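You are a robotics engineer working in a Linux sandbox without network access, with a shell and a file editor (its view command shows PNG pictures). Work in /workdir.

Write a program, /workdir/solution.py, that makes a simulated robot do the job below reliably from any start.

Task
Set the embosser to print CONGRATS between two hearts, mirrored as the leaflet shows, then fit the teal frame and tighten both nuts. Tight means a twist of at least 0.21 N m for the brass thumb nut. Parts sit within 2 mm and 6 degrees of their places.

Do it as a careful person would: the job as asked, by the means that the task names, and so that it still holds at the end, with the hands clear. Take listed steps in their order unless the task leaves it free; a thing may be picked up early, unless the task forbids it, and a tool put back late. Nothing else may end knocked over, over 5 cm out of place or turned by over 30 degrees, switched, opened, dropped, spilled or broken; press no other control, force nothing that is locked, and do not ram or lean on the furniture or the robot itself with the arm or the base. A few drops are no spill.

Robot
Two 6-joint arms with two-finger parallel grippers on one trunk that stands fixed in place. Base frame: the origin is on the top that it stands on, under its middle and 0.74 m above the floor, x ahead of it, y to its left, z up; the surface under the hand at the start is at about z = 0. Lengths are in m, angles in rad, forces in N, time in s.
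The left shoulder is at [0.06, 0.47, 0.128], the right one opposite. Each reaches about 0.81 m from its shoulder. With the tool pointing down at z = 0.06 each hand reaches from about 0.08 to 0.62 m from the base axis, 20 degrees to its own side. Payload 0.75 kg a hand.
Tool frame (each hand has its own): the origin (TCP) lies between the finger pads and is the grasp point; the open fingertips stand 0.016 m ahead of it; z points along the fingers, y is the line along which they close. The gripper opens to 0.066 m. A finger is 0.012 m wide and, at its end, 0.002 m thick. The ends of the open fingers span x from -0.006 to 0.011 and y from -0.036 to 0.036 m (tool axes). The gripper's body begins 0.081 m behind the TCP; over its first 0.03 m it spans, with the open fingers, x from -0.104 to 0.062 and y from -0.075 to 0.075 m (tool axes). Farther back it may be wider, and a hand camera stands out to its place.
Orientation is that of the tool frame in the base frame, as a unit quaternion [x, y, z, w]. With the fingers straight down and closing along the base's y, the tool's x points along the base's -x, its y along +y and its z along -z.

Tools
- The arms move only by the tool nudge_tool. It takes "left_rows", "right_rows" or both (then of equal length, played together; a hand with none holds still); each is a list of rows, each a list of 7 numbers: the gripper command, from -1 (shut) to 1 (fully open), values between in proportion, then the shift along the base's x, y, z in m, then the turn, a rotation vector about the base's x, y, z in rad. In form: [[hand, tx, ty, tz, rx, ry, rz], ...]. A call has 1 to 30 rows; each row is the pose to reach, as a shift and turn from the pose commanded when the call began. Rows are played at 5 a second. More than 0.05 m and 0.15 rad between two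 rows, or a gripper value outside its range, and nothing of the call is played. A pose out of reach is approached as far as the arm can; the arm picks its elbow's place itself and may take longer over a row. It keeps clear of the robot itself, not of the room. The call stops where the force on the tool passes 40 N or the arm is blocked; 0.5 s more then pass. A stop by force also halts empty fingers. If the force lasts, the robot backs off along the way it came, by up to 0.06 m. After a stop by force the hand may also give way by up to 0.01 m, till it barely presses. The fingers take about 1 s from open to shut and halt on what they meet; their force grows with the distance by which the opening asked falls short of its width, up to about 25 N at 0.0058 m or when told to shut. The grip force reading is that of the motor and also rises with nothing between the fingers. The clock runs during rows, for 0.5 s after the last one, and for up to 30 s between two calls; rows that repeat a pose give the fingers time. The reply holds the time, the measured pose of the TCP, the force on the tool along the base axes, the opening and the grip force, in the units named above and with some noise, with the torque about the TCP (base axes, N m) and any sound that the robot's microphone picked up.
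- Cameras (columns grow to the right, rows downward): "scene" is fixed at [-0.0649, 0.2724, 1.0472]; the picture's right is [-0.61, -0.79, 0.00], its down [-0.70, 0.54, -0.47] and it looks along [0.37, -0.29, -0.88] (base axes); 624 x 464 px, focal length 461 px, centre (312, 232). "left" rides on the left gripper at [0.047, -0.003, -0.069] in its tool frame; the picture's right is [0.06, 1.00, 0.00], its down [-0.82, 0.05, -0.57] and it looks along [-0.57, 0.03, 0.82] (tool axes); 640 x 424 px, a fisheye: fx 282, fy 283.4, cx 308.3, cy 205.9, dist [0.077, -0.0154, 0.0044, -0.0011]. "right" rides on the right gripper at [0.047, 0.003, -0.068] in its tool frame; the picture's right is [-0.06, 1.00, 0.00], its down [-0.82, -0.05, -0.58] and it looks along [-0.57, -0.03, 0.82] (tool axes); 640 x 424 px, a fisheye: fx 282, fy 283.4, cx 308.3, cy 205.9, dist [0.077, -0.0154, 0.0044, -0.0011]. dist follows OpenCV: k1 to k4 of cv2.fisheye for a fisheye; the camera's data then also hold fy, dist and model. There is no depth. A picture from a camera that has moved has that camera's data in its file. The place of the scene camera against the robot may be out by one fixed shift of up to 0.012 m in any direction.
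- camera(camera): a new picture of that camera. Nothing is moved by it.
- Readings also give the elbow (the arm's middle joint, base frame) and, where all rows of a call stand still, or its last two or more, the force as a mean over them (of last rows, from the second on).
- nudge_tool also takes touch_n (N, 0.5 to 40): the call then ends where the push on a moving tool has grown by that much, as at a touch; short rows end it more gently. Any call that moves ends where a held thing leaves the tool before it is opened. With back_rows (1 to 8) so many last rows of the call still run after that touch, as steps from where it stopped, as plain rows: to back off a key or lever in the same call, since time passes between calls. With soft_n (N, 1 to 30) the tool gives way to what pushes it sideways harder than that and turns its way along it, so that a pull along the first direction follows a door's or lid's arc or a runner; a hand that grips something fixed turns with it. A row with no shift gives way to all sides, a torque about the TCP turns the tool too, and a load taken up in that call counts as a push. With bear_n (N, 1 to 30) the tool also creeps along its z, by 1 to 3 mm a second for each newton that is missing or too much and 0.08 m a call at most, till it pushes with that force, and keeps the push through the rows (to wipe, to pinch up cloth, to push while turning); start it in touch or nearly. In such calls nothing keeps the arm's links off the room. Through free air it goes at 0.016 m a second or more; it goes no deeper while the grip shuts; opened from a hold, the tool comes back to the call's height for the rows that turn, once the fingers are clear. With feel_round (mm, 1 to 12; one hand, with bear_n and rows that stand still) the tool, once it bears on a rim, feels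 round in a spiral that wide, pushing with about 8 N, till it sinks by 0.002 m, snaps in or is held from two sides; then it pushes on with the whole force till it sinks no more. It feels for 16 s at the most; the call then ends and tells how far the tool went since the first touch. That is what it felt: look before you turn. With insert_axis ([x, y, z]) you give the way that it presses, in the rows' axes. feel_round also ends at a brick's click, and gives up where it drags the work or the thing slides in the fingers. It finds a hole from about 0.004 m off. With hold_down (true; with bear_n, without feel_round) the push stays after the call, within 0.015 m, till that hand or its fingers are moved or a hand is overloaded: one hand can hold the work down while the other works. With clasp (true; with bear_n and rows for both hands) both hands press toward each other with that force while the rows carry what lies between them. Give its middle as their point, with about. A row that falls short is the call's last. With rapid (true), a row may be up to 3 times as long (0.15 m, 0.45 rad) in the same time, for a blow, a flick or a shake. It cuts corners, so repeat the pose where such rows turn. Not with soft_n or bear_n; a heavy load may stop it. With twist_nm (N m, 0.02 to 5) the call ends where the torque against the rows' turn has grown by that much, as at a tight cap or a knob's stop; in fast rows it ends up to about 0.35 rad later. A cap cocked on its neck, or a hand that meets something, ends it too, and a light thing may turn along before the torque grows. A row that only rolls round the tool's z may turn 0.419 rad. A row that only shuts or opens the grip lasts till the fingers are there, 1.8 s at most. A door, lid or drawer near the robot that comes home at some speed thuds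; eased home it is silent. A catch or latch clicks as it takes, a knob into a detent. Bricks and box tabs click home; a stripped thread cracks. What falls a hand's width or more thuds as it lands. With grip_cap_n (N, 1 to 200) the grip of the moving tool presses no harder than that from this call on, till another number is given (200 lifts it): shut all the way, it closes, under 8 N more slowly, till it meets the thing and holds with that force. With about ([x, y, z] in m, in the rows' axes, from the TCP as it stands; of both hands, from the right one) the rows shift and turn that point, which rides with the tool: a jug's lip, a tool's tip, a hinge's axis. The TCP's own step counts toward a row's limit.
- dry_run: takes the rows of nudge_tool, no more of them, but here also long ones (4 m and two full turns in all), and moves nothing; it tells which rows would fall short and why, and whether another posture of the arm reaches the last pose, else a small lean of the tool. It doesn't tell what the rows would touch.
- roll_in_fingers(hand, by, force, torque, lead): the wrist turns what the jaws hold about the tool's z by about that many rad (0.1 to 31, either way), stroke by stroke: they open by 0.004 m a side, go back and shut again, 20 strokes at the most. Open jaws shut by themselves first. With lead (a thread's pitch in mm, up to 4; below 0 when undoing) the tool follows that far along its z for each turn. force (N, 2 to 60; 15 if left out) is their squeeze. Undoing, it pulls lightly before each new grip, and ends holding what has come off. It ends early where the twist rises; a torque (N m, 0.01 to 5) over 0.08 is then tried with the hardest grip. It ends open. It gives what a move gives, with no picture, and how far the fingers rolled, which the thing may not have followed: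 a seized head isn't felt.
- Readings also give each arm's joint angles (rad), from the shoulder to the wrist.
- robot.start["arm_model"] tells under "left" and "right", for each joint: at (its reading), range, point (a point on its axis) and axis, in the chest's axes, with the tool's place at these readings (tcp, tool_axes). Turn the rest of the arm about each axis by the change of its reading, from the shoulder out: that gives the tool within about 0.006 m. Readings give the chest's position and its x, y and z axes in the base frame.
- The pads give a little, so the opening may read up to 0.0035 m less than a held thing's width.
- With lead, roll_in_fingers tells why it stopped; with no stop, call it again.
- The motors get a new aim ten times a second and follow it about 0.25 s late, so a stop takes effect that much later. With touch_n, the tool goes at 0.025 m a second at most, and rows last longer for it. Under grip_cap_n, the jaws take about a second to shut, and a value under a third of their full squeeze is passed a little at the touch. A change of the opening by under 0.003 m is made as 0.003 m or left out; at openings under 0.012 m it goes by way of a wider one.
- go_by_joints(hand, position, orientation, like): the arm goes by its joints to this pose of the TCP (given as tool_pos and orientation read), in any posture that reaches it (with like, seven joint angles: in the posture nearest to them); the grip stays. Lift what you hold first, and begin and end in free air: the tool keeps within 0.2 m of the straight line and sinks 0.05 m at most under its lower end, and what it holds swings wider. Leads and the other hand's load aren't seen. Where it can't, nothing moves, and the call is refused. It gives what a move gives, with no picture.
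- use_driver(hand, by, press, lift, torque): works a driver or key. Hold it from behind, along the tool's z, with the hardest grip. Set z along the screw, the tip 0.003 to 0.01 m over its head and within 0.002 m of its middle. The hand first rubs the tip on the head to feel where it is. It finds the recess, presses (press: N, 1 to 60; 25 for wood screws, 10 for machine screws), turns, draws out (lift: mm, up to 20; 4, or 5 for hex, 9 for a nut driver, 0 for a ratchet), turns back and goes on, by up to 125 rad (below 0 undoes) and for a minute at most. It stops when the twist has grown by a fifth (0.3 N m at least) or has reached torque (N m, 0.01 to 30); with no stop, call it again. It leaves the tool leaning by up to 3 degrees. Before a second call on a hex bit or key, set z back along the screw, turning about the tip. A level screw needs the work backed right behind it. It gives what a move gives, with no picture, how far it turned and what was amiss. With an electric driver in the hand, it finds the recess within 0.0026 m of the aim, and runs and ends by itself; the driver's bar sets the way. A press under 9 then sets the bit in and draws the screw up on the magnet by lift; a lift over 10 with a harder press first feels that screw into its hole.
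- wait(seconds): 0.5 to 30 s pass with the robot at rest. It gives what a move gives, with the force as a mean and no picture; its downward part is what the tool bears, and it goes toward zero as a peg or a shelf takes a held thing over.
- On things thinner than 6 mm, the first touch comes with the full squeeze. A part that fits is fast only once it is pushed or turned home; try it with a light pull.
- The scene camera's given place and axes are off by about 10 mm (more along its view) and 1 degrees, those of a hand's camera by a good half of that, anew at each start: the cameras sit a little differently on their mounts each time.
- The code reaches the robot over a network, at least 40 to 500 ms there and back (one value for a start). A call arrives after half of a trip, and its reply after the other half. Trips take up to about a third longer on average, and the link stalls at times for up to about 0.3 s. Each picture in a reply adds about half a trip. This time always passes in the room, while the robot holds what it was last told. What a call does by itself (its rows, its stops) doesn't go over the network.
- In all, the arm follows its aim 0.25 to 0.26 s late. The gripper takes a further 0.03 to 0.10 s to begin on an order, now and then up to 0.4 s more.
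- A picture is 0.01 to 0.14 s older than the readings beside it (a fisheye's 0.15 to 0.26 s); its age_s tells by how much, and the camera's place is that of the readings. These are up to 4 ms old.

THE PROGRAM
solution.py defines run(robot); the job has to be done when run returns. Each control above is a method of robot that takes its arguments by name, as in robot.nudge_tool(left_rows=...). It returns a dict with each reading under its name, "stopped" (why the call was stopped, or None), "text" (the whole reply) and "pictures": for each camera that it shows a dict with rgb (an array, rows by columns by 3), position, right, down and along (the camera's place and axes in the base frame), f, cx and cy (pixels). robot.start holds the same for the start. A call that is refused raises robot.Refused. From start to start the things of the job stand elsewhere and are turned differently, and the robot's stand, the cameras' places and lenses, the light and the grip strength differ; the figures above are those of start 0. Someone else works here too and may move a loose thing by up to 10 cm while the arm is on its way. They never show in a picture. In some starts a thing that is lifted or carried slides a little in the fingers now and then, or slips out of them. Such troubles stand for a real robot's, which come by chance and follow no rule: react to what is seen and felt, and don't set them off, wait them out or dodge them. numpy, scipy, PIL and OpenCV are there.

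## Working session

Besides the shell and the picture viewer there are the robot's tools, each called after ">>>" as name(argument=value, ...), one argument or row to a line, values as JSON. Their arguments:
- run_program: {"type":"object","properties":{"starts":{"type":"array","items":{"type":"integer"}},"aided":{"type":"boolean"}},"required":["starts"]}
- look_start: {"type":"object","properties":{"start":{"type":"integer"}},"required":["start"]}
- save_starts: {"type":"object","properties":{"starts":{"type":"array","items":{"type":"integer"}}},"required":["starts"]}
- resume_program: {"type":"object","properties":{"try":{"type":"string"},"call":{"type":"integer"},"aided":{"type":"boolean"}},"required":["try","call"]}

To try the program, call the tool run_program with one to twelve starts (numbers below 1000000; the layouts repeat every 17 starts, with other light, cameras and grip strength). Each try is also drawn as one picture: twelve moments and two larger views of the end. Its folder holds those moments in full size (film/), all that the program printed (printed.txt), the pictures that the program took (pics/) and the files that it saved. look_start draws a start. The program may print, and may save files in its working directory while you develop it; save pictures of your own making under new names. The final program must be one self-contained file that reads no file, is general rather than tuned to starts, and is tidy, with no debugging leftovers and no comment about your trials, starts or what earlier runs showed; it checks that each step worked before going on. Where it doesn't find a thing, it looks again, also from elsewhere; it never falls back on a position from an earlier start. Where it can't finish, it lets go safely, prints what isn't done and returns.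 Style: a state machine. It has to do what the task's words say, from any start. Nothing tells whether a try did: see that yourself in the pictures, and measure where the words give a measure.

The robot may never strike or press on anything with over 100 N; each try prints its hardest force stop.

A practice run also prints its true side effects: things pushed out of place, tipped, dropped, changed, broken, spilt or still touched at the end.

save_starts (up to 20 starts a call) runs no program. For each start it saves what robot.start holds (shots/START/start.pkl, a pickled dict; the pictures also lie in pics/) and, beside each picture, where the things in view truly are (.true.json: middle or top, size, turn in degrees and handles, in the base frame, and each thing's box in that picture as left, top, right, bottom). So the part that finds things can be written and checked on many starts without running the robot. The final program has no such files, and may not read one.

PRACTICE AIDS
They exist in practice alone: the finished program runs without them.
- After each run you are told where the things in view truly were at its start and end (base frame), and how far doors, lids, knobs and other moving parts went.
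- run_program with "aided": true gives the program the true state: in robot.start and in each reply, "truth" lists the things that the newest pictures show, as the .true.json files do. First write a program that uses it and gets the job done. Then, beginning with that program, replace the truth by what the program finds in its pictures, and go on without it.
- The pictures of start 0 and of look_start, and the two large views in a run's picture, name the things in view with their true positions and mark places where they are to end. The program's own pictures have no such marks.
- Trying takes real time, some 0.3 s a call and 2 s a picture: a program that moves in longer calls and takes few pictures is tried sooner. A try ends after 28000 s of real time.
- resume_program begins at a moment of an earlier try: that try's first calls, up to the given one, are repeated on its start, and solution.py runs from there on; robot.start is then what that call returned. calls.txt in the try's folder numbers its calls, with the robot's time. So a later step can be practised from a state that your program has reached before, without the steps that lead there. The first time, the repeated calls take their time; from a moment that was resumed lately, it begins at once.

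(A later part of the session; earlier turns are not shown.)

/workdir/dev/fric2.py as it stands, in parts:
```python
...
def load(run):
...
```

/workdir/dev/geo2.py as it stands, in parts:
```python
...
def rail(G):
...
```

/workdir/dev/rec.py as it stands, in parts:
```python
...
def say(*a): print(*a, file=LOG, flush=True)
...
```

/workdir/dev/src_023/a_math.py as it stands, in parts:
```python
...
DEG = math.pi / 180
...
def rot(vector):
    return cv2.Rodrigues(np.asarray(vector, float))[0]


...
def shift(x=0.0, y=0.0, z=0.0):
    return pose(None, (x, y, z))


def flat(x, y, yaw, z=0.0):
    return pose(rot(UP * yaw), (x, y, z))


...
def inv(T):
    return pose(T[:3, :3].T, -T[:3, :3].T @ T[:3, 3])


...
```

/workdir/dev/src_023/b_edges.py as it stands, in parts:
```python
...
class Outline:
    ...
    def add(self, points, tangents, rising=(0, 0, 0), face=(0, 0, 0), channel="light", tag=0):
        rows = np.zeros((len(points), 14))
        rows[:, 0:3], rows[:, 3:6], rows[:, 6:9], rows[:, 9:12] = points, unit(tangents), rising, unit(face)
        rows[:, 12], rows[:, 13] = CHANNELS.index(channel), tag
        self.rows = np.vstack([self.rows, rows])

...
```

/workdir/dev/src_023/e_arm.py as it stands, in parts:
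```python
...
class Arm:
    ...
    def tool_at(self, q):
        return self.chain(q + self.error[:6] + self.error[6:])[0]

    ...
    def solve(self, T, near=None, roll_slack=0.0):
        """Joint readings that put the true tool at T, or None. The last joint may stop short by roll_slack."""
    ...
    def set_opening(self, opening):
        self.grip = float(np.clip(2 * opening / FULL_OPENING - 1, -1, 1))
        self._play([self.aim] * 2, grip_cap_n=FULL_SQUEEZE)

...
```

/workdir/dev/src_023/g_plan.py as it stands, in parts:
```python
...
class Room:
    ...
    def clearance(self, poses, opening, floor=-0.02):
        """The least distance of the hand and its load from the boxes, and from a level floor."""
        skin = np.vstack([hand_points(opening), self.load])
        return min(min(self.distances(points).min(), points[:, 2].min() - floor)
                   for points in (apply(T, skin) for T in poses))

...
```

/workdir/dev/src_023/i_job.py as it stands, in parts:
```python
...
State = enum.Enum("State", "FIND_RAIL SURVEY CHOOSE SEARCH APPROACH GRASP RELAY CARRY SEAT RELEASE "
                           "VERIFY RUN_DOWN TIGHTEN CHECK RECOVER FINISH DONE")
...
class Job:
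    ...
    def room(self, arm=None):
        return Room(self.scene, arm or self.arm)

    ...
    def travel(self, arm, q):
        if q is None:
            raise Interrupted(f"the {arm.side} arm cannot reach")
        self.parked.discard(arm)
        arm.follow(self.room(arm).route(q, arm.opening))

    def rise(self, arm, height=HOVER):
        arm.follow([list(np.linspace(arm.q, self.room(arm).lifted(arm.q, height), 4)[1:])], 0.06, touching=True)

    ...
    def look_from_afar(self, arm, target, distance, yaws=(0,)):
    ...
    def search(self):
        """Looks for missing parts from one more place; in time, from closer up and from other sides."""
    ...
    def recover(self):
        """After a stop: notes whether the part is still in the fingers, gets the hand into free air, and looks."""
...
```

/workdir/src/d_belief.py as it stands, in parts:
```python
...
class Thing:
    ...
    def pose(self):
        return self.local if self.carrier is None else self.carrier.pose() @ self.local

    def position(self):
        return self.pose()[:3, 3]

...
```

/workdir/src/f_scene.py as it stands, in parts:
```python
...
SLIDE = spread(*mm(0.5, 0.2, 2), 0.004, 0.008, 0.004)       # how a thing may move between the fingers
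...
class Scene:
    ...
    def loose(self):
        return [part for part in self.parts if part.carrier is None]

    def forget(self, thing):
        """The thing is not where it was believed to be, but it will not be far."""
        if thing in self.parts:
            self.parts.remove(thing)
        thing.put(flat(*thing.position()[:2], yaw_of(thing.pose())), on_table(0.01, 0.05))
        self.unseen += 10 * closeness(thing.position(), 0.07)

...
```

View /workdir/dev/a.png

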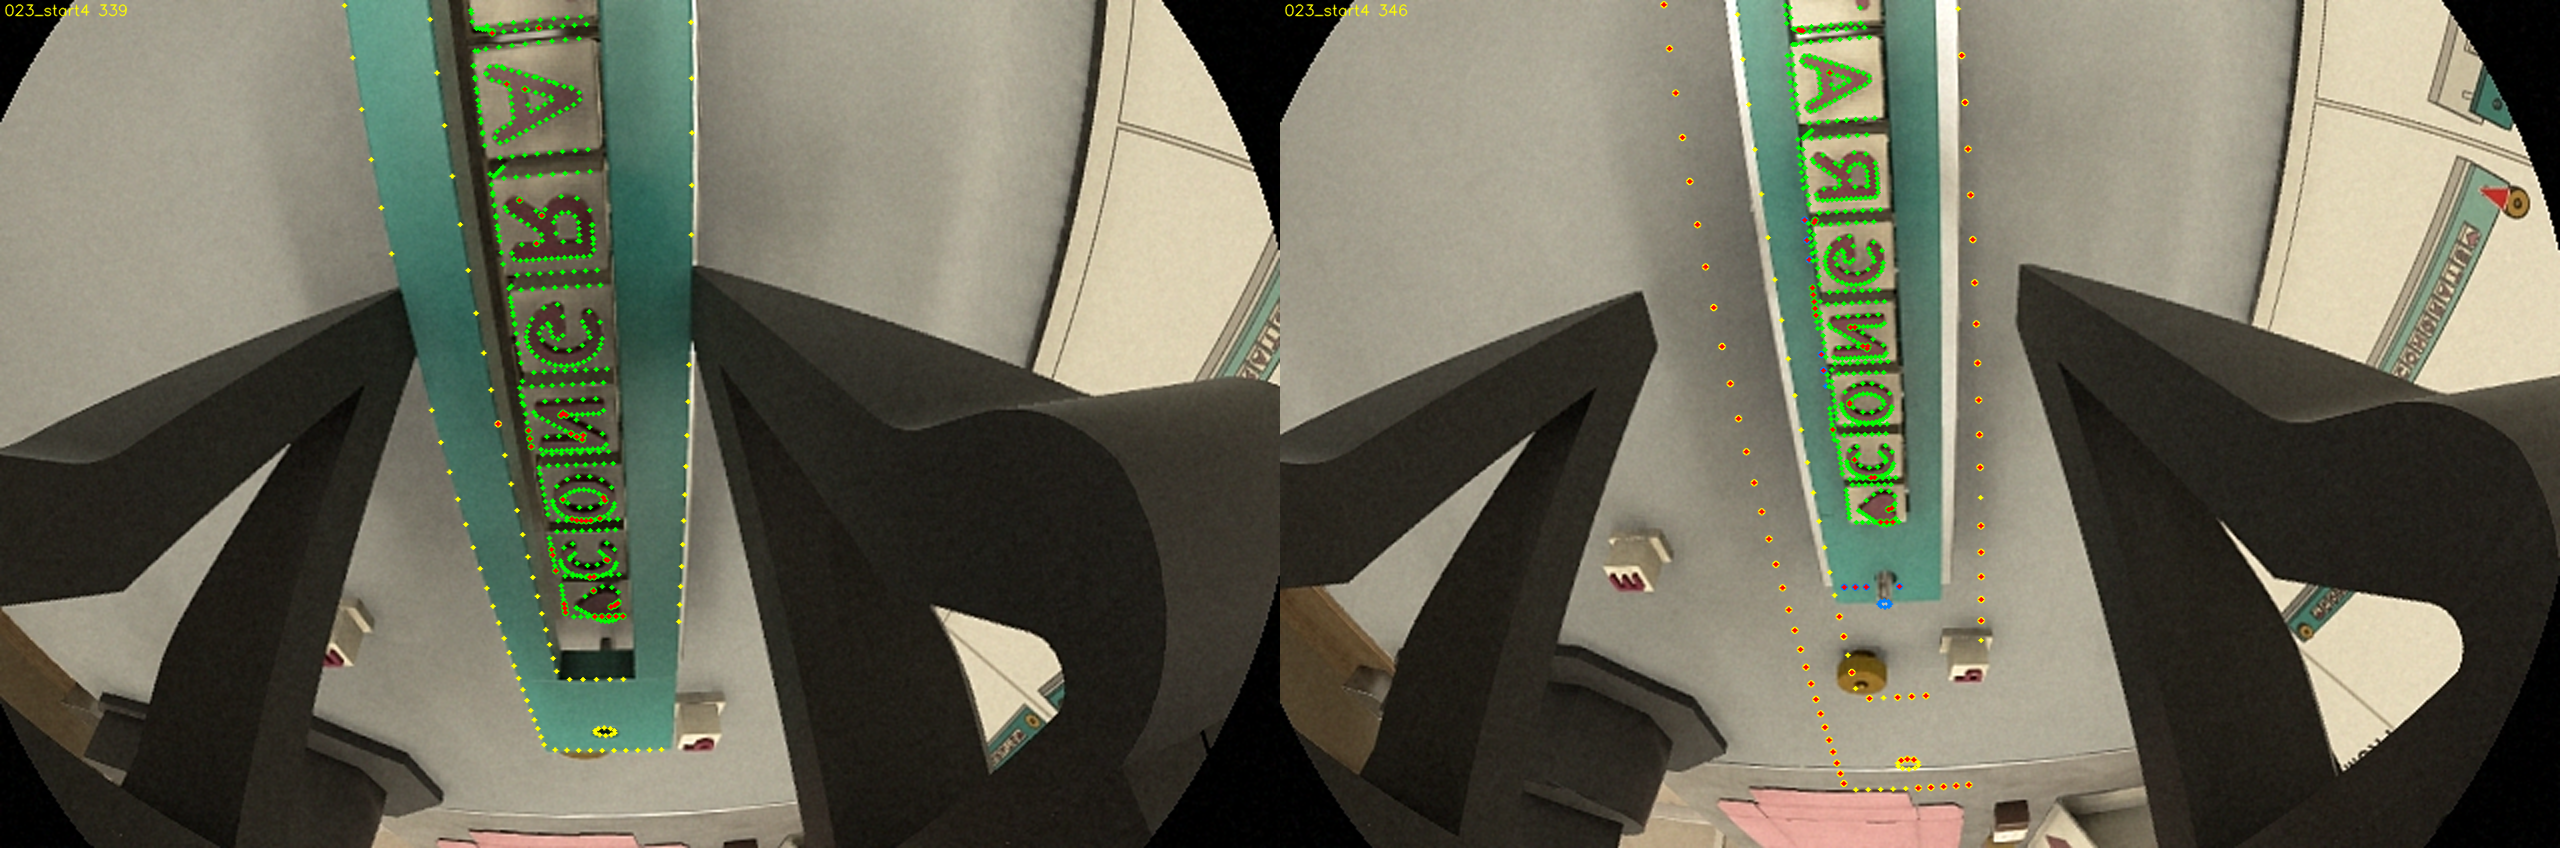

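```bash
cd /workdir; cat > dev/slides.py <<'E'
import sys,re,numpy as np
np.set_printoptions(precision=1,suppress=True)
for run in sys.argv[1:]:
    prev=None; out=[]; first=[]
    for l in open(f'/workdir/runs/{run}/trace.txt'):
        m=re.match(r'(\d+) t=\d+ grasp (.*)',l)
        if m: prev=None; name=m[2]
        m=re.search(r'pic (\d+).*held \[(.*)\]',l)
        if m:
            v=np.array(m[2].split(),float)
            if prev is None:
                if abs(v[2])>2 or abs(v[0])>2.5 or abs(v[4])>40 or 'frame' in name: out.append(f'  first {m[1]} {name} {v}')
            elif np.abs(v-prev)[:3].max()>.8 or abs(v-prev)[4]>25: out.append(f'  SLIDE {m[1]} {name} {v-prev}')
            prev=v
    print(run); print('\n'.join(out))
E
python3 dev/slides.py 023_start{1,2,3,4,5,6,7,8,9,10,11,12}; grep -h "left the tool\|fingers are empty" runs/01[0235]*/printed.txt | cut -c1-150
```

```text
023_start1
  first 268 the frame right [-1.9 -0.   0.2 -4.2 -2.  -0.3]
  first 416 the left nut left [-0.4  0.4 -2.4 -0.4 -3.   0. ]
023_start2
  first 82 tile 3 (O) right [ 0.8 -0.1 -2.3 -2.8 -0.   3.4]
  first 116 tile 4 (N) left [ 3.1  0.1 -1.  -0.8 -7.   1.3]
  first 285 the frame right [-1.2 -0.1 -0.8 -4.7 -3.7  0.5]
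023_start3
  first 45 tile 1 (heart) right [-0.8 -0.1  2.2 -1.7 -6.4  1.6]
  first 183 tile 5 (G) right [ 0.   0.  -2.4 -0.7  1.8  0.5]
  first 369 the frame right [-1.1  0.1 -0.6  0.5 -1.9  0.8]
  first 400 the right nut right [-0.7  1.   2.9 -2.8 -4.2 -0. ]
  first 543 the left nut left [-2.8  2.3 -0.6 15.1 12.4  0. ]
023_start4
  first 44 tile 1 (heart) right [ -1.5   0.9   2.3 -37.  -25.9 -30.9]
  SLIDE 113 tile 3 (O) right [  1.9   0.1  -1.6   8.8 -33.1   1.4]
  first 233 tile 8 (T) right [-1.8  0.2 -2.6 -4.8  2.7 -0.7]
  first 282 tile 10 (heart) right [  0.4  -0.    2.5  -0.2 -17.8   0.2]
  first 337 the frame right [-0.1  0.1 -1.3 -5.9 -7.4  0.3]
023_start5
  first 71 tile 2 (C) right [ -1.4  -0.2   3.8   0.9 -12.1  -0.1]
  first 296 the frame right [-1.9  0.  -0.3 -2.3 -1.8 -2.5]
  first 450 the left nut left [-0.3 -0.4 -3.9  1.3 -0.9 -0. ]
023_start6
  first 45 tile 1 (heart) right [ -2.3   0.2   2.1   1.5 -10.8  -3.9]
  first 101 tile 3 (O) right [ 0.3 -0.  -2.3  2.6  0.2  0.1]
  first 244 tile 9 (S) right [ 3.3 -0.2  3.6 -1.  -5.8 -1. ]
  first 297 the frame right [-0.6  0.1  0.4 -5.4 -2.6  0.4]
023_start7
  first 147 tile 4 (N) right [-0.  -0.1  2.2 -0.9  8.  -2.8]
  first 168 tile 5 (G) right [  0.    0.    2.1   3.5 -20.9  -0.5]
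  first 239 tile 9 (S) left [-0.  -0.1 -3.6  0.8  8.9 -3.7]
  first 299 the frame right [-1.5  0.   0.6 -1.4 -2.3  2.5]
023_start8
  first 85 tile 1 (heart) right [-1.1 -0.   2.4  3.3  0.1  1.9]
  first 126 tile 3 (O) right [-1.3  0.1  2.1  1.7  1.5 -2. ]
  first 164 tile 5 (G) right [-0.4  0.   2.5  1.9  2.7 -0.1]
  SLIDE 224 tile 8 (T) right [   2.2    0.1    0.4    3.8 -103.1   -3.8]
  first 242 tile 9 (S) right [-1.   0.   3.4  1.1 15.4 -1. ]
  first 260 tile 10 (heart) right [-1.6  0.1  2.1  2.  -7.5 -0.6]
  first 286 the frame right [-1.7  0.1  0.1 -4.5  0.9  2.8]
023_start9
  first 201 tile 8 (T) right [ 1.1 -0.1 -2.5  3.1  8.2 -0.8]
  first 418 the frame right [-1.5 -0.   0.6  2.5 -3.   4.4]
  first 570 the left nut right [  0.3  -1.5  -2.5 -11.7  -1.9   0. ]
023_start10
  first 41 tile 1 (heart) right [-3.1  0.1  0.1  4.3 -5.4 -2.2]
  first 65 tile 2 (C) right [1.8 0.  2.3 0.1 5.3 1.7]
  first 166 tile 6 (R) right [  0.    0.    3.4   2.9 -15.9  -2.1]
  first 259 tile 10 (heart) right [ -0.6  -0.1   2.3   2.5 -19.1   1.3]
  first 281 the frame right [-0.9  0.  -0.   1.1 -1.5 -0. ]
023_start11
  first 225 tile 8 (T) right [  0.1  -0.1   6.1   0.8 -29.1   3.1]
  first 315 the frame right [-0.6  0.  -0.5  0.8 -5.9  1.3]
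  first 492 the left nut left [-0.7  0.1 -2.1  3.5  5.5  0. ]
  SLIDE 504 the left nut left [ 0.1  0.   0.9 -0.4 -8.7  0. ]
023_start12
  first 270 the frame right [-0.6  0.  -0.6 -5.6 -5.3 -1.7]
SEARCH: stopped in row 8 (right hand): the held thing left the tool; the commanded pose is now the measured one
<run_path>.Interrupted: stopped in row 9 (right hand): the held thing left the tool; the commanded pose is now the measured one
<run_path>.Interrupted: stopped in row 3 (right hand): the held thing left the tool; the commanded pose is now the measured one
0.4 0.1 25.1 stopped in row 10 (right hand): the held thing left the tool 0.989 0.03 [([0.335, -0.263, 0.039], -3.0), ([0.323, -0.121, 0.021], -85.0)]
0.5 0.1 24.6 stopped in row 4 (right hand): the held thing left the tool; 0.340 0.03 [([0.324, -0.251, 0.039], -5.0), ([0.317, -0.109, 0.021], -87.0)]
```

```bash
cd /workdir; ls runs/010_start2; cut -c1-200 runs/010_start2/printed.txt | tail -12; python3 - <<'E'
import pickle,re
f=open('/workdir/runs/010_start2/log.pkl','rb'); log=[]
while True:
    try: e=pickle.load(f)
    except Exception: break
    if isinstance(e,list): log=e; break
    log.append(e)
for i,(nm,k,r) in enumerate(log):
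    if r.get('stopped') and 'left the tool' in r['stopped']:
        for j in range(i-5,min(i+4,len(log))):
            nm,k,r=log[j]; print(j,nm,r.get('clock'),r.get('right_tool_pos'),r.get('right_opening'),r.get('stopped'),[(t['name'],t['centre'],t['tilt']) for t in r.get('truth',[]) if t['tilt']>3 or t['centre'][2]>.07], r['text'][-150:] if r.get('stopped') else '')
        seen=set()
        for nm,k,r in log[i:]:
            for t in r.get('truth',[]):
                if t['tilt']>10: seen.add((t['name'],tuple(t['centre']),t['tilt']))
        print(seen)
E
```

```text
calls.txt
ck
film
film.png
log.pkl
pics
printed.txt
solution.py
trace.txt
SEARCH: stopped in row 8 (right hand): the held thing left the tool; the commanded pose is now the measured one
errors [array([ 0.4, -0.1, -0.4,  2.1, -2.4, -0.7]), array([-1.2, -0.5,  0.3,  0.1,  1.4, -1.5])] clock 1275.0
343 camera None None None None [] 
344 roll_in_fingers 938.4 [0.38, -0.3047, 0.0346] 0.058 the jaws are shut, and hold nothing [] st axes: [[1.0, 0.0, 0.0001], [0.0, 1.0, -0.0001], [-0.0001, 0.0001, 1.0]]
fingers rolled: 0.0
strokes: 0
stopped: the jaws are shut, and hold nothing
345 camera None None None None [] 
346 nudge_tool 944.6 [0.38, -0.3047, 0.0347] 0.0576 None [] 
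347 nudge_tool 947.0 [0.3744, -0.3038, 0.0746] 0.0504 None [('embosser rail', [0.4, -0.165, 0.04], 7), ('heart tile', [0.419, -0.072, 0.035], 7), ('letter c tile', [0.386, -0.235, 0.054], 7), ('letter o tile', [0.391, -0.215, 0.052], 7), ('letter n tile', [0.395, -0.194, 0.049], 7), ('letter g tile', [0.399, -0.174, 0.047], 7), ('letter r tile', [0.403, -0.154, 0.044], 7), ('letter a tile', [0.407, -0.133, 0.042], 7), ('letter t tile', [0.411, -0.113, 0.04], 7), ('letter s tile', [0.415, -0.092, 0.037], 7), ('heart tile', [0.382, -0.256, 0.057], 7), ('clamp frame', [0.401, -0.165, 0.047], 9), ('brass thumb nut', [0.373, -0.302, 0.078], 7)] 
348 nudge_tool 950.5 [0.3695, -0.2834, 0.1038] 0.0454 stopped in row 8 (right hand): the held thing left the tool; the commanded pose is now the measured one [] , 0.0, 0.0], [0.0, 1.0, 0.0], [0.0, 0.0, 1.0]]
stopped in row 8 (right hand): the held thing left the tool; the commanded pose is now the measured one
349 nudge_tool 955.7 [0.2036, -0.1021, 0.1502] 0.0454 None [] 
350 camera None None None None [] 
351 nudge_tool 959.1 [0.092, -0.2225, 0.1473] 0.0454 None [] Traceback (most recent call last):
  File "<stdin>", line 15, in <module>
KeyError: 'tilt'
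```

```bash
cd /workdir; cat dev/build.sh; cat > dev/x10.py <<'E'
def run_until(job, test):
    while not test():
        try: job.state = getattr(job, job.state.name.lower())()
        except (Interrupted, job.robot.Refused) as reason:
            say("   recover", reason); job.state = State.RECOVER
        if job.state in (State.FINISH, State.DONE): raise RuntimeError(job.trouble)
def experiment(job):
    sc = job.scene; rng = np.random.default_rng(int(abs(job.robot.start["right_tool_pos"][0]) * 1e4 + job.robot.start["left_tool_pos"][0] * 1e5))
    run_until(job, lambda: job.steps[1].done)
    job.missing = lambda: []
    plan = [(2, "tiles"), (3, "pocket"), (4, "edge"), (5, "lean"), (6, "lean"), (7, "lean"), (8, "plain"), (9, "edge"), (11, "lean"), (12, "edge")]
    job.row_checked = True
    for index, how in plan:
        for i, s in enumerate(job.steps): s.done = i != index
        job.state = State.CHOOSE
        try:
            run_until(job, lambda: job.state is State.CARRY or job.state is State.RELAY and how in ("lean", "plain"))
        except RuntimeError as e:
            say("skip", index, e); job.trouble = None; continue
        arm, part = job.arm, job.part; rail = sc.rail.pose(); q = None
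        for _ in range(200):
            if how == "tiles": T = rail @ flat(0.085 + rng.uniform(-.01, .01), rng.uniform(-.008, .008), rng.uniform(-3, 3), 0.055)
            if how == "pocket": T = rail @ flat(0.02 + rng.uniform(-.01, .01), rng.uniform(-.008, .008), rng.uniform(-3, 3), 0.05)
            if how == "edge": T = rail @ flat({4: -.03, 9: -.08, 12: .12}[index], rng.choice([-1, 1]) * rng.uniform(.026, .036), rng.uniform(-3, 3), 0.055)
            if how == "plain": T = shift(z=0.06) @ job.origin
            if how == "lean":
                a = rng.uniform(0, 6.3); T = shift(z=0.075) @ job.origin @ pose(rot(np.array([math.cos(a), math.sin(a), 0]) * rng.uniform(45, 80) * DEG))
            q = arm.solve(T @ inv(part.local))
            if q is not None and job.room().clearance([arm.tool_at(q)], 0.05, 0.02) > 0.008: break
            q = None
        if q is None: q = arm.q
        try:
            job.travel(arm, q); at = part.position(); arm.set_opening(0.05); sc.forget(part); job.part = None
            say("DROP", job.robot.n, part.kind, how, at * 1e3)
            job.rise(arm)
            for d, yaws in ((0.2, (0,)), (0.16, (1.2, 0.6, 0)), (0.13, (-1.2, -0.6, 0))):
                job.look_from_afar(arm, at, d, yaws)
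                say("   TRUE", [(t["name"], t["centre"], t.get("yaw"), t.get("tilt")) for t in job.robot.now if np.linalg.norm(np.array(t["centre"][:2]) - at[:2]) < .07 and (t.get("tilt", 0) > 3 or part.kind.lower() + " " in t["name"] + " " or "heart" in t["name"])])
            for p in sc.loose():
                if p.position()[2] > 0.005: sc.forget(p)
        except Interrupted as e:
            say("failed", e); job.state = State.RECOVER; job.recover()
E
dev/build.sh dev/rec.py dev/x10.py
```

```text
#!/bin/bash
# usage: dev/build.sh [extra files appended]
cd /workdir; cat src/*.py "$@" > solution.py; python3 -m py_compile solution.py; rm -rf __pycache__; wc -l solution.py
2153 solution.py
```

>>> run_program(
  starts=[0,5,8,12,13,14],
  aided=true,
)

```text
start 0: the program ran to its end; ended at 223 s after 86 calls; force stops 0; side effects: none; picture: runs/024_start0/film.png
truly, at the start (base frame, m): embosser rail middle [0.312, -0.127, 0.021], turned -89.0 degrees; heart tile middle [0.224, -0.059, 0.013], turned 88.0 degrees; letter c tile middle [0.252, 0.169, 0.013], turned -141.0 degrees; letter o tile middle [0.213, -0.189, 0.013], turned -85.0 degrees; letter n tile middle [0.226, 0.067, 0.013], turned 113.0 degrees; letter g tile middle [0.25, 0.225, 0.013], turned -159.0 degrees; letter r tile middle [0.17, -0.336, 0.013], turned -38.0 degrees; letter a tile middle [0.094, -0.205, 0.013], turned -20.0 degrees; letter t tile middle [0.166, -0.389, 0.013], turned -26.0 degrees; letter s tile middle [0.145, -0.136, 0.013], turned -135.0 degrees; heart tile middle [0.103, 0.011, 0.013], turned -133.0 degrees; clamp frame middle [0.4, -0.142, 0.005], turned -88.0 degrees; brass thumb nut middle [0.292, 0.106, 0.009], turned -1.0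 degrees; brass thumb nut middle [0.277, -0.343, 0.009], turned -9.0 degrees; paper crimper leaflet middle [0.539, 0.475, 0.133], turned -90.0 degrees; hand wheel middle [0.403, 0.475, 0.014], turned 90.0 degrees
truly, at the end (base frame, m): embosser rail middle [0.312, -0.127, 0.021], turned -89.0 degrees; heart tile middle [0.313, -0.222, 0.027], turned -88.0 degrees; letter c tile middle [0.313, -0.201, 0.027], turned -89.0 degrees; letter o tile middle [0.213, -0.189, 0.013], turned -85.0 degrees; letter n tile middle [0.226, 0.067, 0.013], turned 113.0 degrees; letter g tile middle [0.175, 0.283, 0.013], turned -154.0 degrees; letter r tile middle [0.17, -0.336, 0.013], turned -38.0 degrees; letter a tile middle [0.094, -0.205, 0.013], turned -20.0 degrees; letter t tile middle [0.166, -0.389, 0.013], turned -26.0 degrees; letter s tile middle [0.145, -0.136, 0.013], turned -135.0 degrees; heart tile middle [0.103, 0.011, 0.013], turned -133.0 degrees; clamp frame middle [0.4, -0.142, 0.005], turned -88.0 degrees; brass thumb nut middle [0.292, 0.106, 0.009], turned -1.0 degrees; brass thumb nut middle [0.277, -0.343, 0.009], turned -9.0 degrees; letter e tile middle [0.188, -0.265, 0.013], turned -86.0 degrees; letter p tile middle [0.343, -0.35, 0.013], turned -97.0 degrees
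truly, parts that move: pink fudge box inner wall turns from 90 (shut) to 0 (open) degrees: -0 at the start, -0 to -0 on the way, -0 at the end
Traceback (most recent call last):
  File "solution.py", line 2107, in run
    (globals().get("experiment") or Job.run)(JOB)
    ~~~~~~~~~~~~~~~~~~~~~~~~~~~~~~~~~~~~~~~~^^^^^
  File "solution.py", line 2128, in experiment
    run_until(job, lambda: job.state is State.CARRY or job.state is State.RELAY and how in ("lean", "plain"))
    ~~~~~~~~~^^^^^^^^^^^^^^^^^^^^^^^^^^^^^^^^^^^^^^^^^^^^^^^^^^^^^^^^^^^^^^^^^^^^^^^^^^^^^^^^^^^^^^^^^^^^^^^^
  File "solution.py", line 2114, in run_until
    try: job.state = getattr(job, job.state.name.lower())()
                     ~~~~~~~~~~~~~~~~~~~~~~~~~~~~~~~~~~~~^^
  File "solution.py", line 2091, in wrapped
    _dump(s, f"ck/{robot.n:04d}.pkl", _shared(s)) if not os.path.exists(f"ck/{robot.n:04d}.pkl") else None
    ~~~~~^^^^^^^^^^^^^^^^^^^^^^^^^^^^^^^^^^^^^^^^
  File "solution.py", line 2060, in _dump
    p = _P(open(name, "wb")); p.shared = {id(x): i for i, x in enumerate(shared)}; p.dump(o)
                                                                                   ~~~~~~^^^
AttributeError: Can't get local object 'experiment.<locals>.<lambda>'

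start 5: the program ran to its end; ended at 179 s after 86 calls; force stops 0; side effects: none; picture: runs/024_start5/film.png
truly, at the start (base frame, m): embosser rail middle [0.344, -0.213, 0.021], turned 92.0 degrees; heart tile middle [0.138, -0.164, 0.013], turned -142.0 degrees; letter c tile middle [0.303, -0.426, 0.013], turned 82.0 degrees; letter o tile middle [0.25, -0.557, 0.013], turned -41.0 degrees; letter n tile middle [0.253, -0.168, 0.013], turned -50.0 degrees; letter g tile middle [0.226, 0.041, 0.013], turned -110.0 degrees; letter r tile middle [0.198, -0.265, 0.013], turned -140.0 degrees; letter a tile middle [0.277, -0.089, 0.013], turned 146.0 degrees; letter t tile middle [0.32, -0.502, 0.013], turned -87.0 degrees; letter s tile middle [0.153, -0.106, 0.013], turned 108.0 degrees; heart tile middle [0.34, -0.002, 0.013], turned 93.0 degrees; clamp frame middle [0.455, -0.178, 0.005], turned -91.0 degrees; brass thumb nut middle [0.491, 0.113, 0.009], turned -20.0 degrees; brass thumb nut middle [0.467, -0.391, 0.009], turned 103.0 degrees; idle roller middle [0.429, 0.604, 0.061], turned -90.0 degrees; hand wheel middle [0.453, 0.425, 0.014], turned 90.0 degrees
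truly, at the end (base frame, m): embosser rail middle [0.344, -0.213, 0.021], turned 92.0 degrees; heart tile middle [0.138, -0.164, 0.013], turned -142.0 degrees; letter c tile middle [0.347, -0.287, 0.027], turned -88.0 degrees; letter o tile middle [0.25, -0.557, 0.013], turned -41.0 degrees; letter n tile middle [0.253, -0.168, 0.013], turned -50.0 degrees; letter g tile middle [0.226, 0.041, 0.013], turned -110.0 degrees; letter r tile middle [0.198, -0.265, 0.013], turned -140.0 degrees; letter a tile middle [0.277, -0.089, 0.013], turned 146.0 degrees; letter t tile middle [0.32, -0.502, 0.013], turned -87.0 degrees; letter s tile middle [0.153, -0.106, 0.013], turned 108.0 degrees; heart tile middle [0.347, -0.308, 0.027], turned -88.0 degrees; clamp frame middle [0.455, -0.178, 0.005], turned -91.0 degrees; brass thumb nut middle [0.491, 0.113, 0.009], turned -20.0 degrees; letter e tile middle [0.238, -0.315, 0.013], turned -86.0 degrees; letter p tile middle [0.393, -0.4, 0.013], turned -97.0 degrees; fondant embosser leaflet middle [0.601, -0.271, 0.133], turned -90.0 degrees
truly, parts that move: pink fudge box inner wall turns from 90 (shut) to 0 (open) degrees: -0 at the start, -0 to -0 on the way, -0 at the end
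Traceback (most recent call last):
  File "solution.py", line 2107, in run
    (globals().get("experiment") or Job.run)(JOB)
    ~~~~~~~~~~~~~~~~~~~~~~~~~~~~~~~~~~~~~~~~^^^^^
  File "solution.py", line 2128, in experiment
    run_until(job, lambda: job.state is State.CARRY or job.state is State.RELAY and how in ("lean", "plain"))
    ~~~~~~~~~^^^^^^^^^^^^^^^^^^^^^^^^^^^^^^^^^^^^^^^^^^^^^^^^^^^^^^^^^^^^^^^^^^^^^^^^^^^^^^^^^^^^^^^^^^^^^^^^
  File "solution.py", line 2114, in run_until
    try: job.state = getattr(job, job.state.name.lower())()
                     ~~~~~~~~~~~~~~~~~~~~~~~~~~~~~~~~~~~~^^
  File "solution.py", line 2091, in wrapped
    _dump(s, f"ck/{robot.n:04d}.pkl", _shared(s)) if not os.path.exists(f"ck/{robot.n:04d}.pkl") else None
    ~~~~~^^^^^^^^^^^^^^^^^^^^^^^^^^^^^^^^^^^^^^^^
  File "solution.py", line 2060, in _dump
    p = _P(open(name, "wb")); p.shared = {id(x): i for i, x in enumerate(shared)}; p.dump(o)
                                                                                   ~~~~~~^^^
AttributeError: Can't get local object 'experiment.<locals>.<lambda>'

start 8: the program ran to its end; ended at 151 s after 70 calls; force stops 0; side effects: none; picture: runs/024_start8/film.png
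truly, at the start (base frame, m): embosser rail middle [0.307, -0.14, 0.021], turned -88.0 degrees; heart tile middle [0.085, -0.124, 0.013], turned -25.0 degrees; letter c tile middle [0.204, -0.154, 0.013], turned 103.0 degrees; letter o tile middle [0.07, -0.281, 0.013], turned -179.0 degrees; letter n tile middle [0.128, -0.136, 0.013], turned 175.0 degrees; letter g tile middle [0.164, 0.099, 0.013], turned 20.0 degrees; letter r tile middle [0.238, -0.262, 0.013], turned -174.0 degrees; letter a tile middle [0.211, -0.112, 0.013], turned 109.0 degrees; letter t tile middle [0.23, -0.445, 0.013], turned 157.0 degrees; letter s tile middle [0.252, 0.063, 0.013], turned 31.0 degrees; heart tile middle [0.145, -0.081, 0.013], turned 58.0 degrees; clamp frame middle [0.394, -0.143, 0.005], turned -92.0 degrees; brass thumb nut middle [0.323, 0.095, 0.009], turned 88.0 degrees; brass thumb nut middle [0.415, -0.404, 0.009], turned 68.0 degrees; paper crimper leaflet middle [0.539, 0.475, 0.133], turned -90.0 degrees; hand wheel middle [0.403, 0.475, 0.014], turned 90.0 degrees
truly, at the end (base frame, m): embosser rail middle [0.307, -0.14, 0.021], turned -88.0 degrees; heart tile middle [0.085, -0.124, 0.013], turned -25.0 degrees; letter c tile middle [0.31, -0.214, 0.027], turned -88.0 degrees; letter o tile middle [0.07, -0.281, 0.013], turned -179.0 degrees; letter n tile middle [0.128, -0.136, 0.013], turned 175.0 degrees; letter g tile middle [0.164, 0.099, 0.013], turned 20.0 degrees; letter r tile middle [0.238, -0.262, 0.013], turned -174.0 degrees; letter a tile middle [0.211, -0.112, 0.013], turned 109.0 degrees; letter t tile middle [0.23, -0.445, 0.013], turned 157.0 degrees; letter s tile middle [0.252, 0.063, 0.013], turned 31.0 degrees; heart tile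 middle [0.31, -0.235, 0.027], turned -89.0 degrees; clamp frame middle [0.394, -0.143, 0.005], turned -92.0 degrees; brass thumb nut middle [0.323, 0.095, 0.009], turned 88.0 degrees; letter e tile middle [0.188, -0.265, 0.013], turned -86.0 degrees; letter p tile middle [0.343, -0.35, 0.013], turned -97.0 degrees; fondant embosser leaflet middle [0.539, -0.145, 0.133], turned -90.0 degrees
truly, parts that move: pink fudge box inner wall turns from 90 (shut) to 0 (open) degrees: -0 at the start, -0 to -0 on the way, -0 at the end
Traceback (most recent call last):
  File "solution.py", line 2107, in run
    (globals().get("experiment") or Job.run)(JOB)
    ~~~~~~~~~~~~~~~~~~~~~~~~~~~~~~~~~~~~~~~~^^^^^
  File "solution.py", line 2128, in experiment
    run_until(job, lambda: job.state is State.CARRY or job.state is State.RELAY and how in ("lean", "plain"))
    ~~~~~~~~~^^^^^^^^^^^^^^^^^^^^^^^^^^^^^^^^^^^^^^^^^^^^^^^^^^^^^^^^^^^^^^^^^^^^^^^^^^^^^^^^^^^^^^^^^^^^^^^^
  File "solution.py", line 2114, in run_until
    try: job.state = getattr(job, job.state.name.lower())()
                     ~~~~~~~~~~~~~~~~~~~~~~~~~~~~~~~~~~~~^^
  File "solution.py", line 2091, in wrapped
    _dump(s, f"ck/{robot.n:04d}.pkl", _shared(s)) if not os.path.exists(f"ck/{robot.n:04d}.pkl") else None
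    ~~~~~^^^^^^^^^^^^^^^^^^^^^^^^^^^^^^^^^^^^^^^^
  File "solution.py", line 2060, in _dump
    p = _P(open(name, "wb")); p.shared = {id(x): i for i, x in enumerate(shared)}; p.dump(o)
                                                                                   ~~~~~~^^^
AttributeError: Can't get local object 'experiment.<locals>.<lambda>'

start 12: the program ran to its end; ended at 214 s after 88 calls; force stops 0; side effects: none; picture: runs/024_start12/film.png
truly, at the start (base frame, m): embosser rail middle [0.364, -0.134, 0.021], turned -88.0 degrees; heart tile middle [0.26, -0.012, 0.013], turned 3.0 degrees; letter c tile middle [0.175, -0.258, 0.013], turned 53.0 degrees; letter o tile middle [0.555, -0.422, 0.013], turned 34.0 degrees; letter n tile middle [0.374, 0.08, 0.013], turned 173.0 degrees; letter g tile middle [0.189, -0.122, 0.013], turned 48.0 degrees; letter r tile middle [0.266, -0.43, 0.013], turned 4.0 degrees; letter a tile middle [0.269, -0.334, 0.013], turned -88.0 degrees; letter t tile middle [0.501, -0.475, 0.013], turned -98.0 degrees; letter s tile middle [0.271, 0.053, 0.013], turned -75.0 degrees; heart tile middle [0.134, -0.084, 0.013], turned 167.0 degrees; clamp frame middle [0.443, -0.145, 0.005], turned -90.0 degrees; brass thumb nut middle [0.441, 0.108, 0.009], turned 105.0 degrees; brass thumb nut middle [0.336, -0.405, 0.009], turned -100.0 degrees; letter p tile middle [0.393, -0.35, 0.013], turned -97.0 degrees; letter e tile middle [0.238, -0.265, 0.013], turned -86.0 degrees
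truly, at the end (base frame, m): embosser rail middle [0.364, -0.134, 0.021], turned -88.0 degrees; heart tile middle [0.367, -0.228, 0.027], turned -88.0 degrees; letter c tile middle [0.366, -0.207, 0.027], turned -88.0 degrees; letter n tile middle [0.374, 0.08, 0.013], turned 173.0 degrees; letter g tile middle [0.189, -0.122, 0.013], turned 48.0 degrees; letter r tile middle [0.266, -0.43, 0.013], turned 4.0 degrees; letter a tile middle [0.269, -0.334, 0.013], turned -88.0 degrees; letter t tile middle [0.501, -0.475, 0.013], turned -98.0 degrees; letter s tile middle [0.271, 0.053, 0.013], turned -75.0 degrees; heart tile middle [0.134, -0.084, 0.013], turned 167.0 degrees; clamp frame middle [0.443, -0.145, 0.005], turned -90.0 degrees; brass thumb nut middle [0.441, 0.108, 0.009], turned 105.0 degrees; brass thumb nut middle [0.336, -0.405, 0.009], turned -100.0 degrees; letter e tile middle [0.238, -0.265, 0.013], turned -86.0 degrees; letter p tile middle [0.393, -0.35, 0.013], turned -97.0 degrees; fondant embosser leaflet middle [0.592, -0.125, 0.133], turned -87.0 degrees
truly, parts that move: pink fudge box inner wall turns from 90 (shut) to 0 (open) degrees: -0 at the start, -0 to -0 on the way, -0 at the end; pink fudge box wall top turns from 90 (shut) to 0 (open) degrees: -0 at the start, -0 to -0 on the way, -0 at the end
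Traceback (most recent call last):
  File "solution.py", line 2107, in run
    (globals().get("experiment") or Job.run)(JOB)
    ~~~~~~~~~~~~~~~~~~~~~~~~~~~~~~~~~~~~~~~~^^^^^
  File "solution.py", line 2128, in experiment
    run_until(job, lambda: job.state is State.CARRY or job.state is State.RELAY and how in ("lean", "plain"))
    ~~~~~~~~~^^^^^^^^^^^^^^^^^^^^^^^^^^^^^^^^^^^^^^^^^^^^^^^^^^^^^^^^^^^^^^^^^^^^^^^^^^^^^^^^^^^^^^^^^^^^^^^^
  File "solution.py", line 2114, in run_until
    try: job.state = getattr(job, job.state.name.lower())()
                     ~~~~~~~~~~~~~~~~~~~~~~~~~~~~~~~~~~~~^^
  File "solution.py", line 2091, in wrapped
    _dump(s, f"ck/{robot.n:04d}.pkl", _shared(s)) if not os.path.exists(f"ck/{robot.n:04d}.pkl") else None
    ~~~~~^^^^^^^^^^^^^^^^^^^^^^^^^^^^^^^^^^^^^^^^
  File "solution.py", line 2060, in _dump
    p = _P(open(name, "wb")); p.shared = {id(x): i for i, x in enumerate(shared)}; p.dump(o)
                                                                                   ~~~~~~^^^
AttributeError: Can't get local object 'experiment.<locals>.<lambda>'

start 13: the program ran to its end; ended at 217 s after 87 calls; force stops 0; side effects: none; picture: runs/024_start13/film.png
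truly, at the start (base frame, m): embosser rail middle [0.322, -0.154, 0.021], turned -92.0 degrees; heart tile middle [0.323, 0.053, 0.013], turned -108.0 degrees; letter c tile middle [0.025, -0.094, 0.013], turned 75.0 degrees; letter o tile middle [0.361, -0.503, 0.013], turned 84.0 degrees; letter n tile middle [0.244, 0.07, 0.013], turned -114.0 degrees; letter g tile middle [0.202, -0.225, 0.013], turned 70.0 degrees; letter r tile middle [0.2, -0.447, 0.013], turned -161.0 degrees; letter a tile middle [0.385, -0.439, 0.013], turned -107.0 degrees; letter t tile middle [0.25, -0.216, 0.013], turned 76.0 degrees; letter s tile middle [0.233, -0.073, 0.013], turned 91.0 degrees; heart tile middle [0.161, -0.158, 0.013], turned 40.0 degrees; clamp frame middle [0.393, -0.145, 0.005], turned -90.0 degrees; brass thumb nut middle [0.464, 0.12, 0.009], turned 7.0 degrees; brass thumb nut middle [0.411, -0.361, 0.009], turned 76.0 degrees; letter p tile middle [0.343, -0.35, 0.013], turned -97.0 degrees; spacer sleeve middle [0.379, 0.234, 0.066], turned -90.0 degrees
truly, at the end (base frame, m): embosser rail middle [0.322, -0.154, 0.021], turned -92.0 degrees; heart tile middle [0.323, 0.053, 0.013], turned -108.0 degrees; letter c tile middle [0.32, -0.228, 0.027], turned -92.0 degrees; letter o tile middle [0.361, -0.503, 0.013], turned 84.0 degrees; letter n tile middle [0.244, 0.07, 0.013], turned -114.0 degrees; letter g tile middle [0.116, -0.181, 0.013], turned 67.0 degrees; letter r tile middle [0.2, -0.447, 0.013], turned -161.0 degrees; letter a tile middle [0.385, -0.439, 0.013], turned -107.0 degrees; letter t tile middle [0.25, -0.216, 0.013], turned 76.0 degrees; letter s tile middle [0.233, -0.073, 0.013], turned 91.0 degrees; heart tile middle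 [0.32, -0.248, 0.027], turned -92.0 degrees; clamp frame middle [0.393, -0.145, 0.005], turned -90.0 degrees; brass thumb nut middle [0.464, 0.12, 0.009], turned 7.0 degrees; brass thumb nut middle [0.411, -0.361, 0.009], turned 76.0 degrees; letter p tile middle [0.343, -0.35, 0.013], turned -97.0 degrees; letter e tile middle [0.188, -0.265, 0.013], turned -86.0 degrees
truly, parts that move: pink fudge box inner wall turns from 90 (shut) to 0 (open) degrees: -0 at the start, -0 to -0 on the way, -0 at the end
Traceback (most recent call last):
  File "solution.py", line 2107, in run
    (globals().get("experiment") or Job.run)(JOB)
    ~~~~~~~~~~~~~~~~~~~~~~~~~~~~~~~~~~~~~~~~^^^^^
  File "solution.py", line 2128, in experiment
    run_until(job, lambda: job.state is State.CARRY or job.state is State.RELAY and how in ("lean", "plain"))
    ~~~~~~~~~^^^^^^^^^^^^^^^^^^^^^^^^^^^^^^^^^^^^^^^^^^^^^^^^^^^^^^^^^^^^^^^^^^^^^^^^^^^^^^^^^^^^^^^^^^^^^^^^
  File "solution.py", line 2114, in run_until
    try: job.state = getattr(job, job.state.name.lower())()
                     ~~~~~~~~~~~~~~~~~~~~~~~~~~~~~~~~~~~~^^
  File "solution.py", line 2091, in wrapped
    _dump(s, f"ck/{robot.n:04d}.pkl", _shared(s)) if not os.path.exists(f"ck/{robot.n:04d}.pkl") else None
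    ~~~~~^^^^^^^^^^^^^^^^^^^^^^^^^^^^^^^^^^^^^^^^
  File "solution.py", line 2060, in _dump
    p = _P(open(name, "wb")); p.shared = {id(x): i for i, x in enumerate(shared)}; p.dump(o)
                                                                                   ~~~~~~^^^
AttributeError: Can't get local object 'experiment.<locals>.<lambda>'

start 14: the program ran to its end; ended at 182 s after 76 calls; force stops 0; side effects: none; picture: runs/024_start14/film.png
truly, at the start (base frame, m): embosser rail middle [0.295, -0.153, 0.021], turned -90.0 degrees; heart tile middle [0.161, -0.185, 0.013], turned -8.0 degrees; letter c tile middle [0.229, -0.344, 0.013], turned 136.0 degrees; letter o tile middle [0.217, -0.181, 0.013], turned 24.0 degrees; letter n tile middle [0.187, 0.06, 0.013], turned 120.0 degrees; letter g tile middle [0.424, 0.093, 0.013], turned 23.0 degrees; letter r tile middle [0.189, -0.131, 0.013], turned -25.0 degrees; letter a tile middle [0.22, -0.036, 0.013], turned -98.0 degrees; letter t tile middle [0.161, -0.36, 0.013], turned 125.0 degrees; letter s tile middle [0.146, -0.012, 0.013], turned 141.0 degrees; heart tile middle [0.388, 0.137, 0.013], turned -110.0 degrees; clamp frame middle [0.398, -0.163, 0.005], turned -88.0 degrees; brass thumb nut middle [0.287, 0.092, 0.009], turned 128.0 degrees; brass thumb nut middle [0.395, -0.399, 0.009], turned -142.0 degrees; spacer sleeve middle [0.379, 0.234, 0.066], turned -90.0 degrees; brass bush middle [0.317, 0.234, 0.027], turned -90.0 degrees
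truly, at the end (base frame, m): embosser rail middle [0.295, -0.153, 0.021], turned -90.0 degrees; heart tile middle [0.295, -0.247, 0.027], turned -91.0 degrees; letter c tile middle [0.295, -0.226, 0.027], turned -90.0 degrees; letter o tile middle [0.217, -0.181, 0.013], turned 24.0 degrees; letter n tile middle [0.187, 0.06, 0.013], turned 120.0 degrees; letter g tile middle [0.424, 0.093, 0.013], turned 23.0 degrees; letter r tile middle [0.189, -0.131, 0.013], turned -25.0 degrees; letter a tile middle [0.22, -0.036, 0.013], turned -98.0 degrees; letter t tile middle [0.161, -0.36, 0.013], turned 125.0 degrees; letter s tile middle [0.146, -0.012, 0.013], turned 141.0 degrees; heart tile middle [0.388, 0.137, 0.013], turned -110.0 degrees; clamp frame middle [0.398, -0.163, 0.005], turned -88.0 degrees; brass thumb nut middle [0.287, 0.092, 0.009], turned 128.0 degrees; brass thumb nut middle [0.395, -0.399, 0.009], turned -142.0 degrees; letter e tile middle [0.188, -0.265, 0.013], turned -86.0 degrees; letter p tile middle [0.343, -0.35, 0.013], turned -97.0 degrees
truly, parts that move: pink fudge box inner wall turns from 90 (shut) to 0 (open) degrees: -0 at the start, -0 to -0 on the way, -0 at the end
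Traceback (most recent call last):
  File "solution.py", line 2107, in run
    (globals().get("experiment") or Job.run)(JOB)
    ~~~~~~~~~~~~~~~~~~~~~~~~~~~~~~~~~~~~~~~~^^^^^
  File "solution.py", line 2128, in experiment
    run_until(job, lambda: job.state is State.CARRY or job.state is State.RELAY and how in ("lean", "plain"))
    ~~~~~~~~~^^^^^^^^^^^^^^^^^^^^^^^^^^^^^^^^^^^^^^^^^^^^^^^^^^^^^^^^^^^^^^^^^^^^^^^^^^^^^^^^^^^^^^^^^^^^^^^^
  File "solution.py", line 2114, in run_until
    try: job.state = getattr(job, job.state.name.lower())()
                     ~~~~~~~~~~~~~~~~~~~~~~~~~~~~~~~~~~~~^^
  File "solution.py", line 2091, in wrapped
    _dump(s, f"ck/{robot.n:04d}.pkl", _shared(s)) if not os.path.exists(f"ck/{robot.n:04d}.pkl") else None
    ~~~~~^^^^^^^^^^^^^^^^^^^^^^^^^^^^^^^^^^^^^^^^
  File "solution.py", line 2060, in _dump
    p = _P(open(name, "wb")); p.shared = {id(x): i for i, x in enumerate(shared)}; p.dump(o)
                                                                                   ~~~~~~^^^
AttributeError: Can't get local object 'experiment.<locals>.<lambda>'
```

```bash
cd /workdir; sed -i 's/    job.missing = lambda: \[\]/    Job.missing = lambda s: []/' dev/x10.py; sed -i 's/    run_until(job, lambda: job.steps\[1\].done)/    run_until(job, lambda: job.steps[1].done); job.robot.t0 = time.time()/; s/except RuntimeError as e:/except Exception as e:/' dev/x10.py; dev/build.sh dev/rec.py dev/x10.py
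```

```text
2153 solution.py
```

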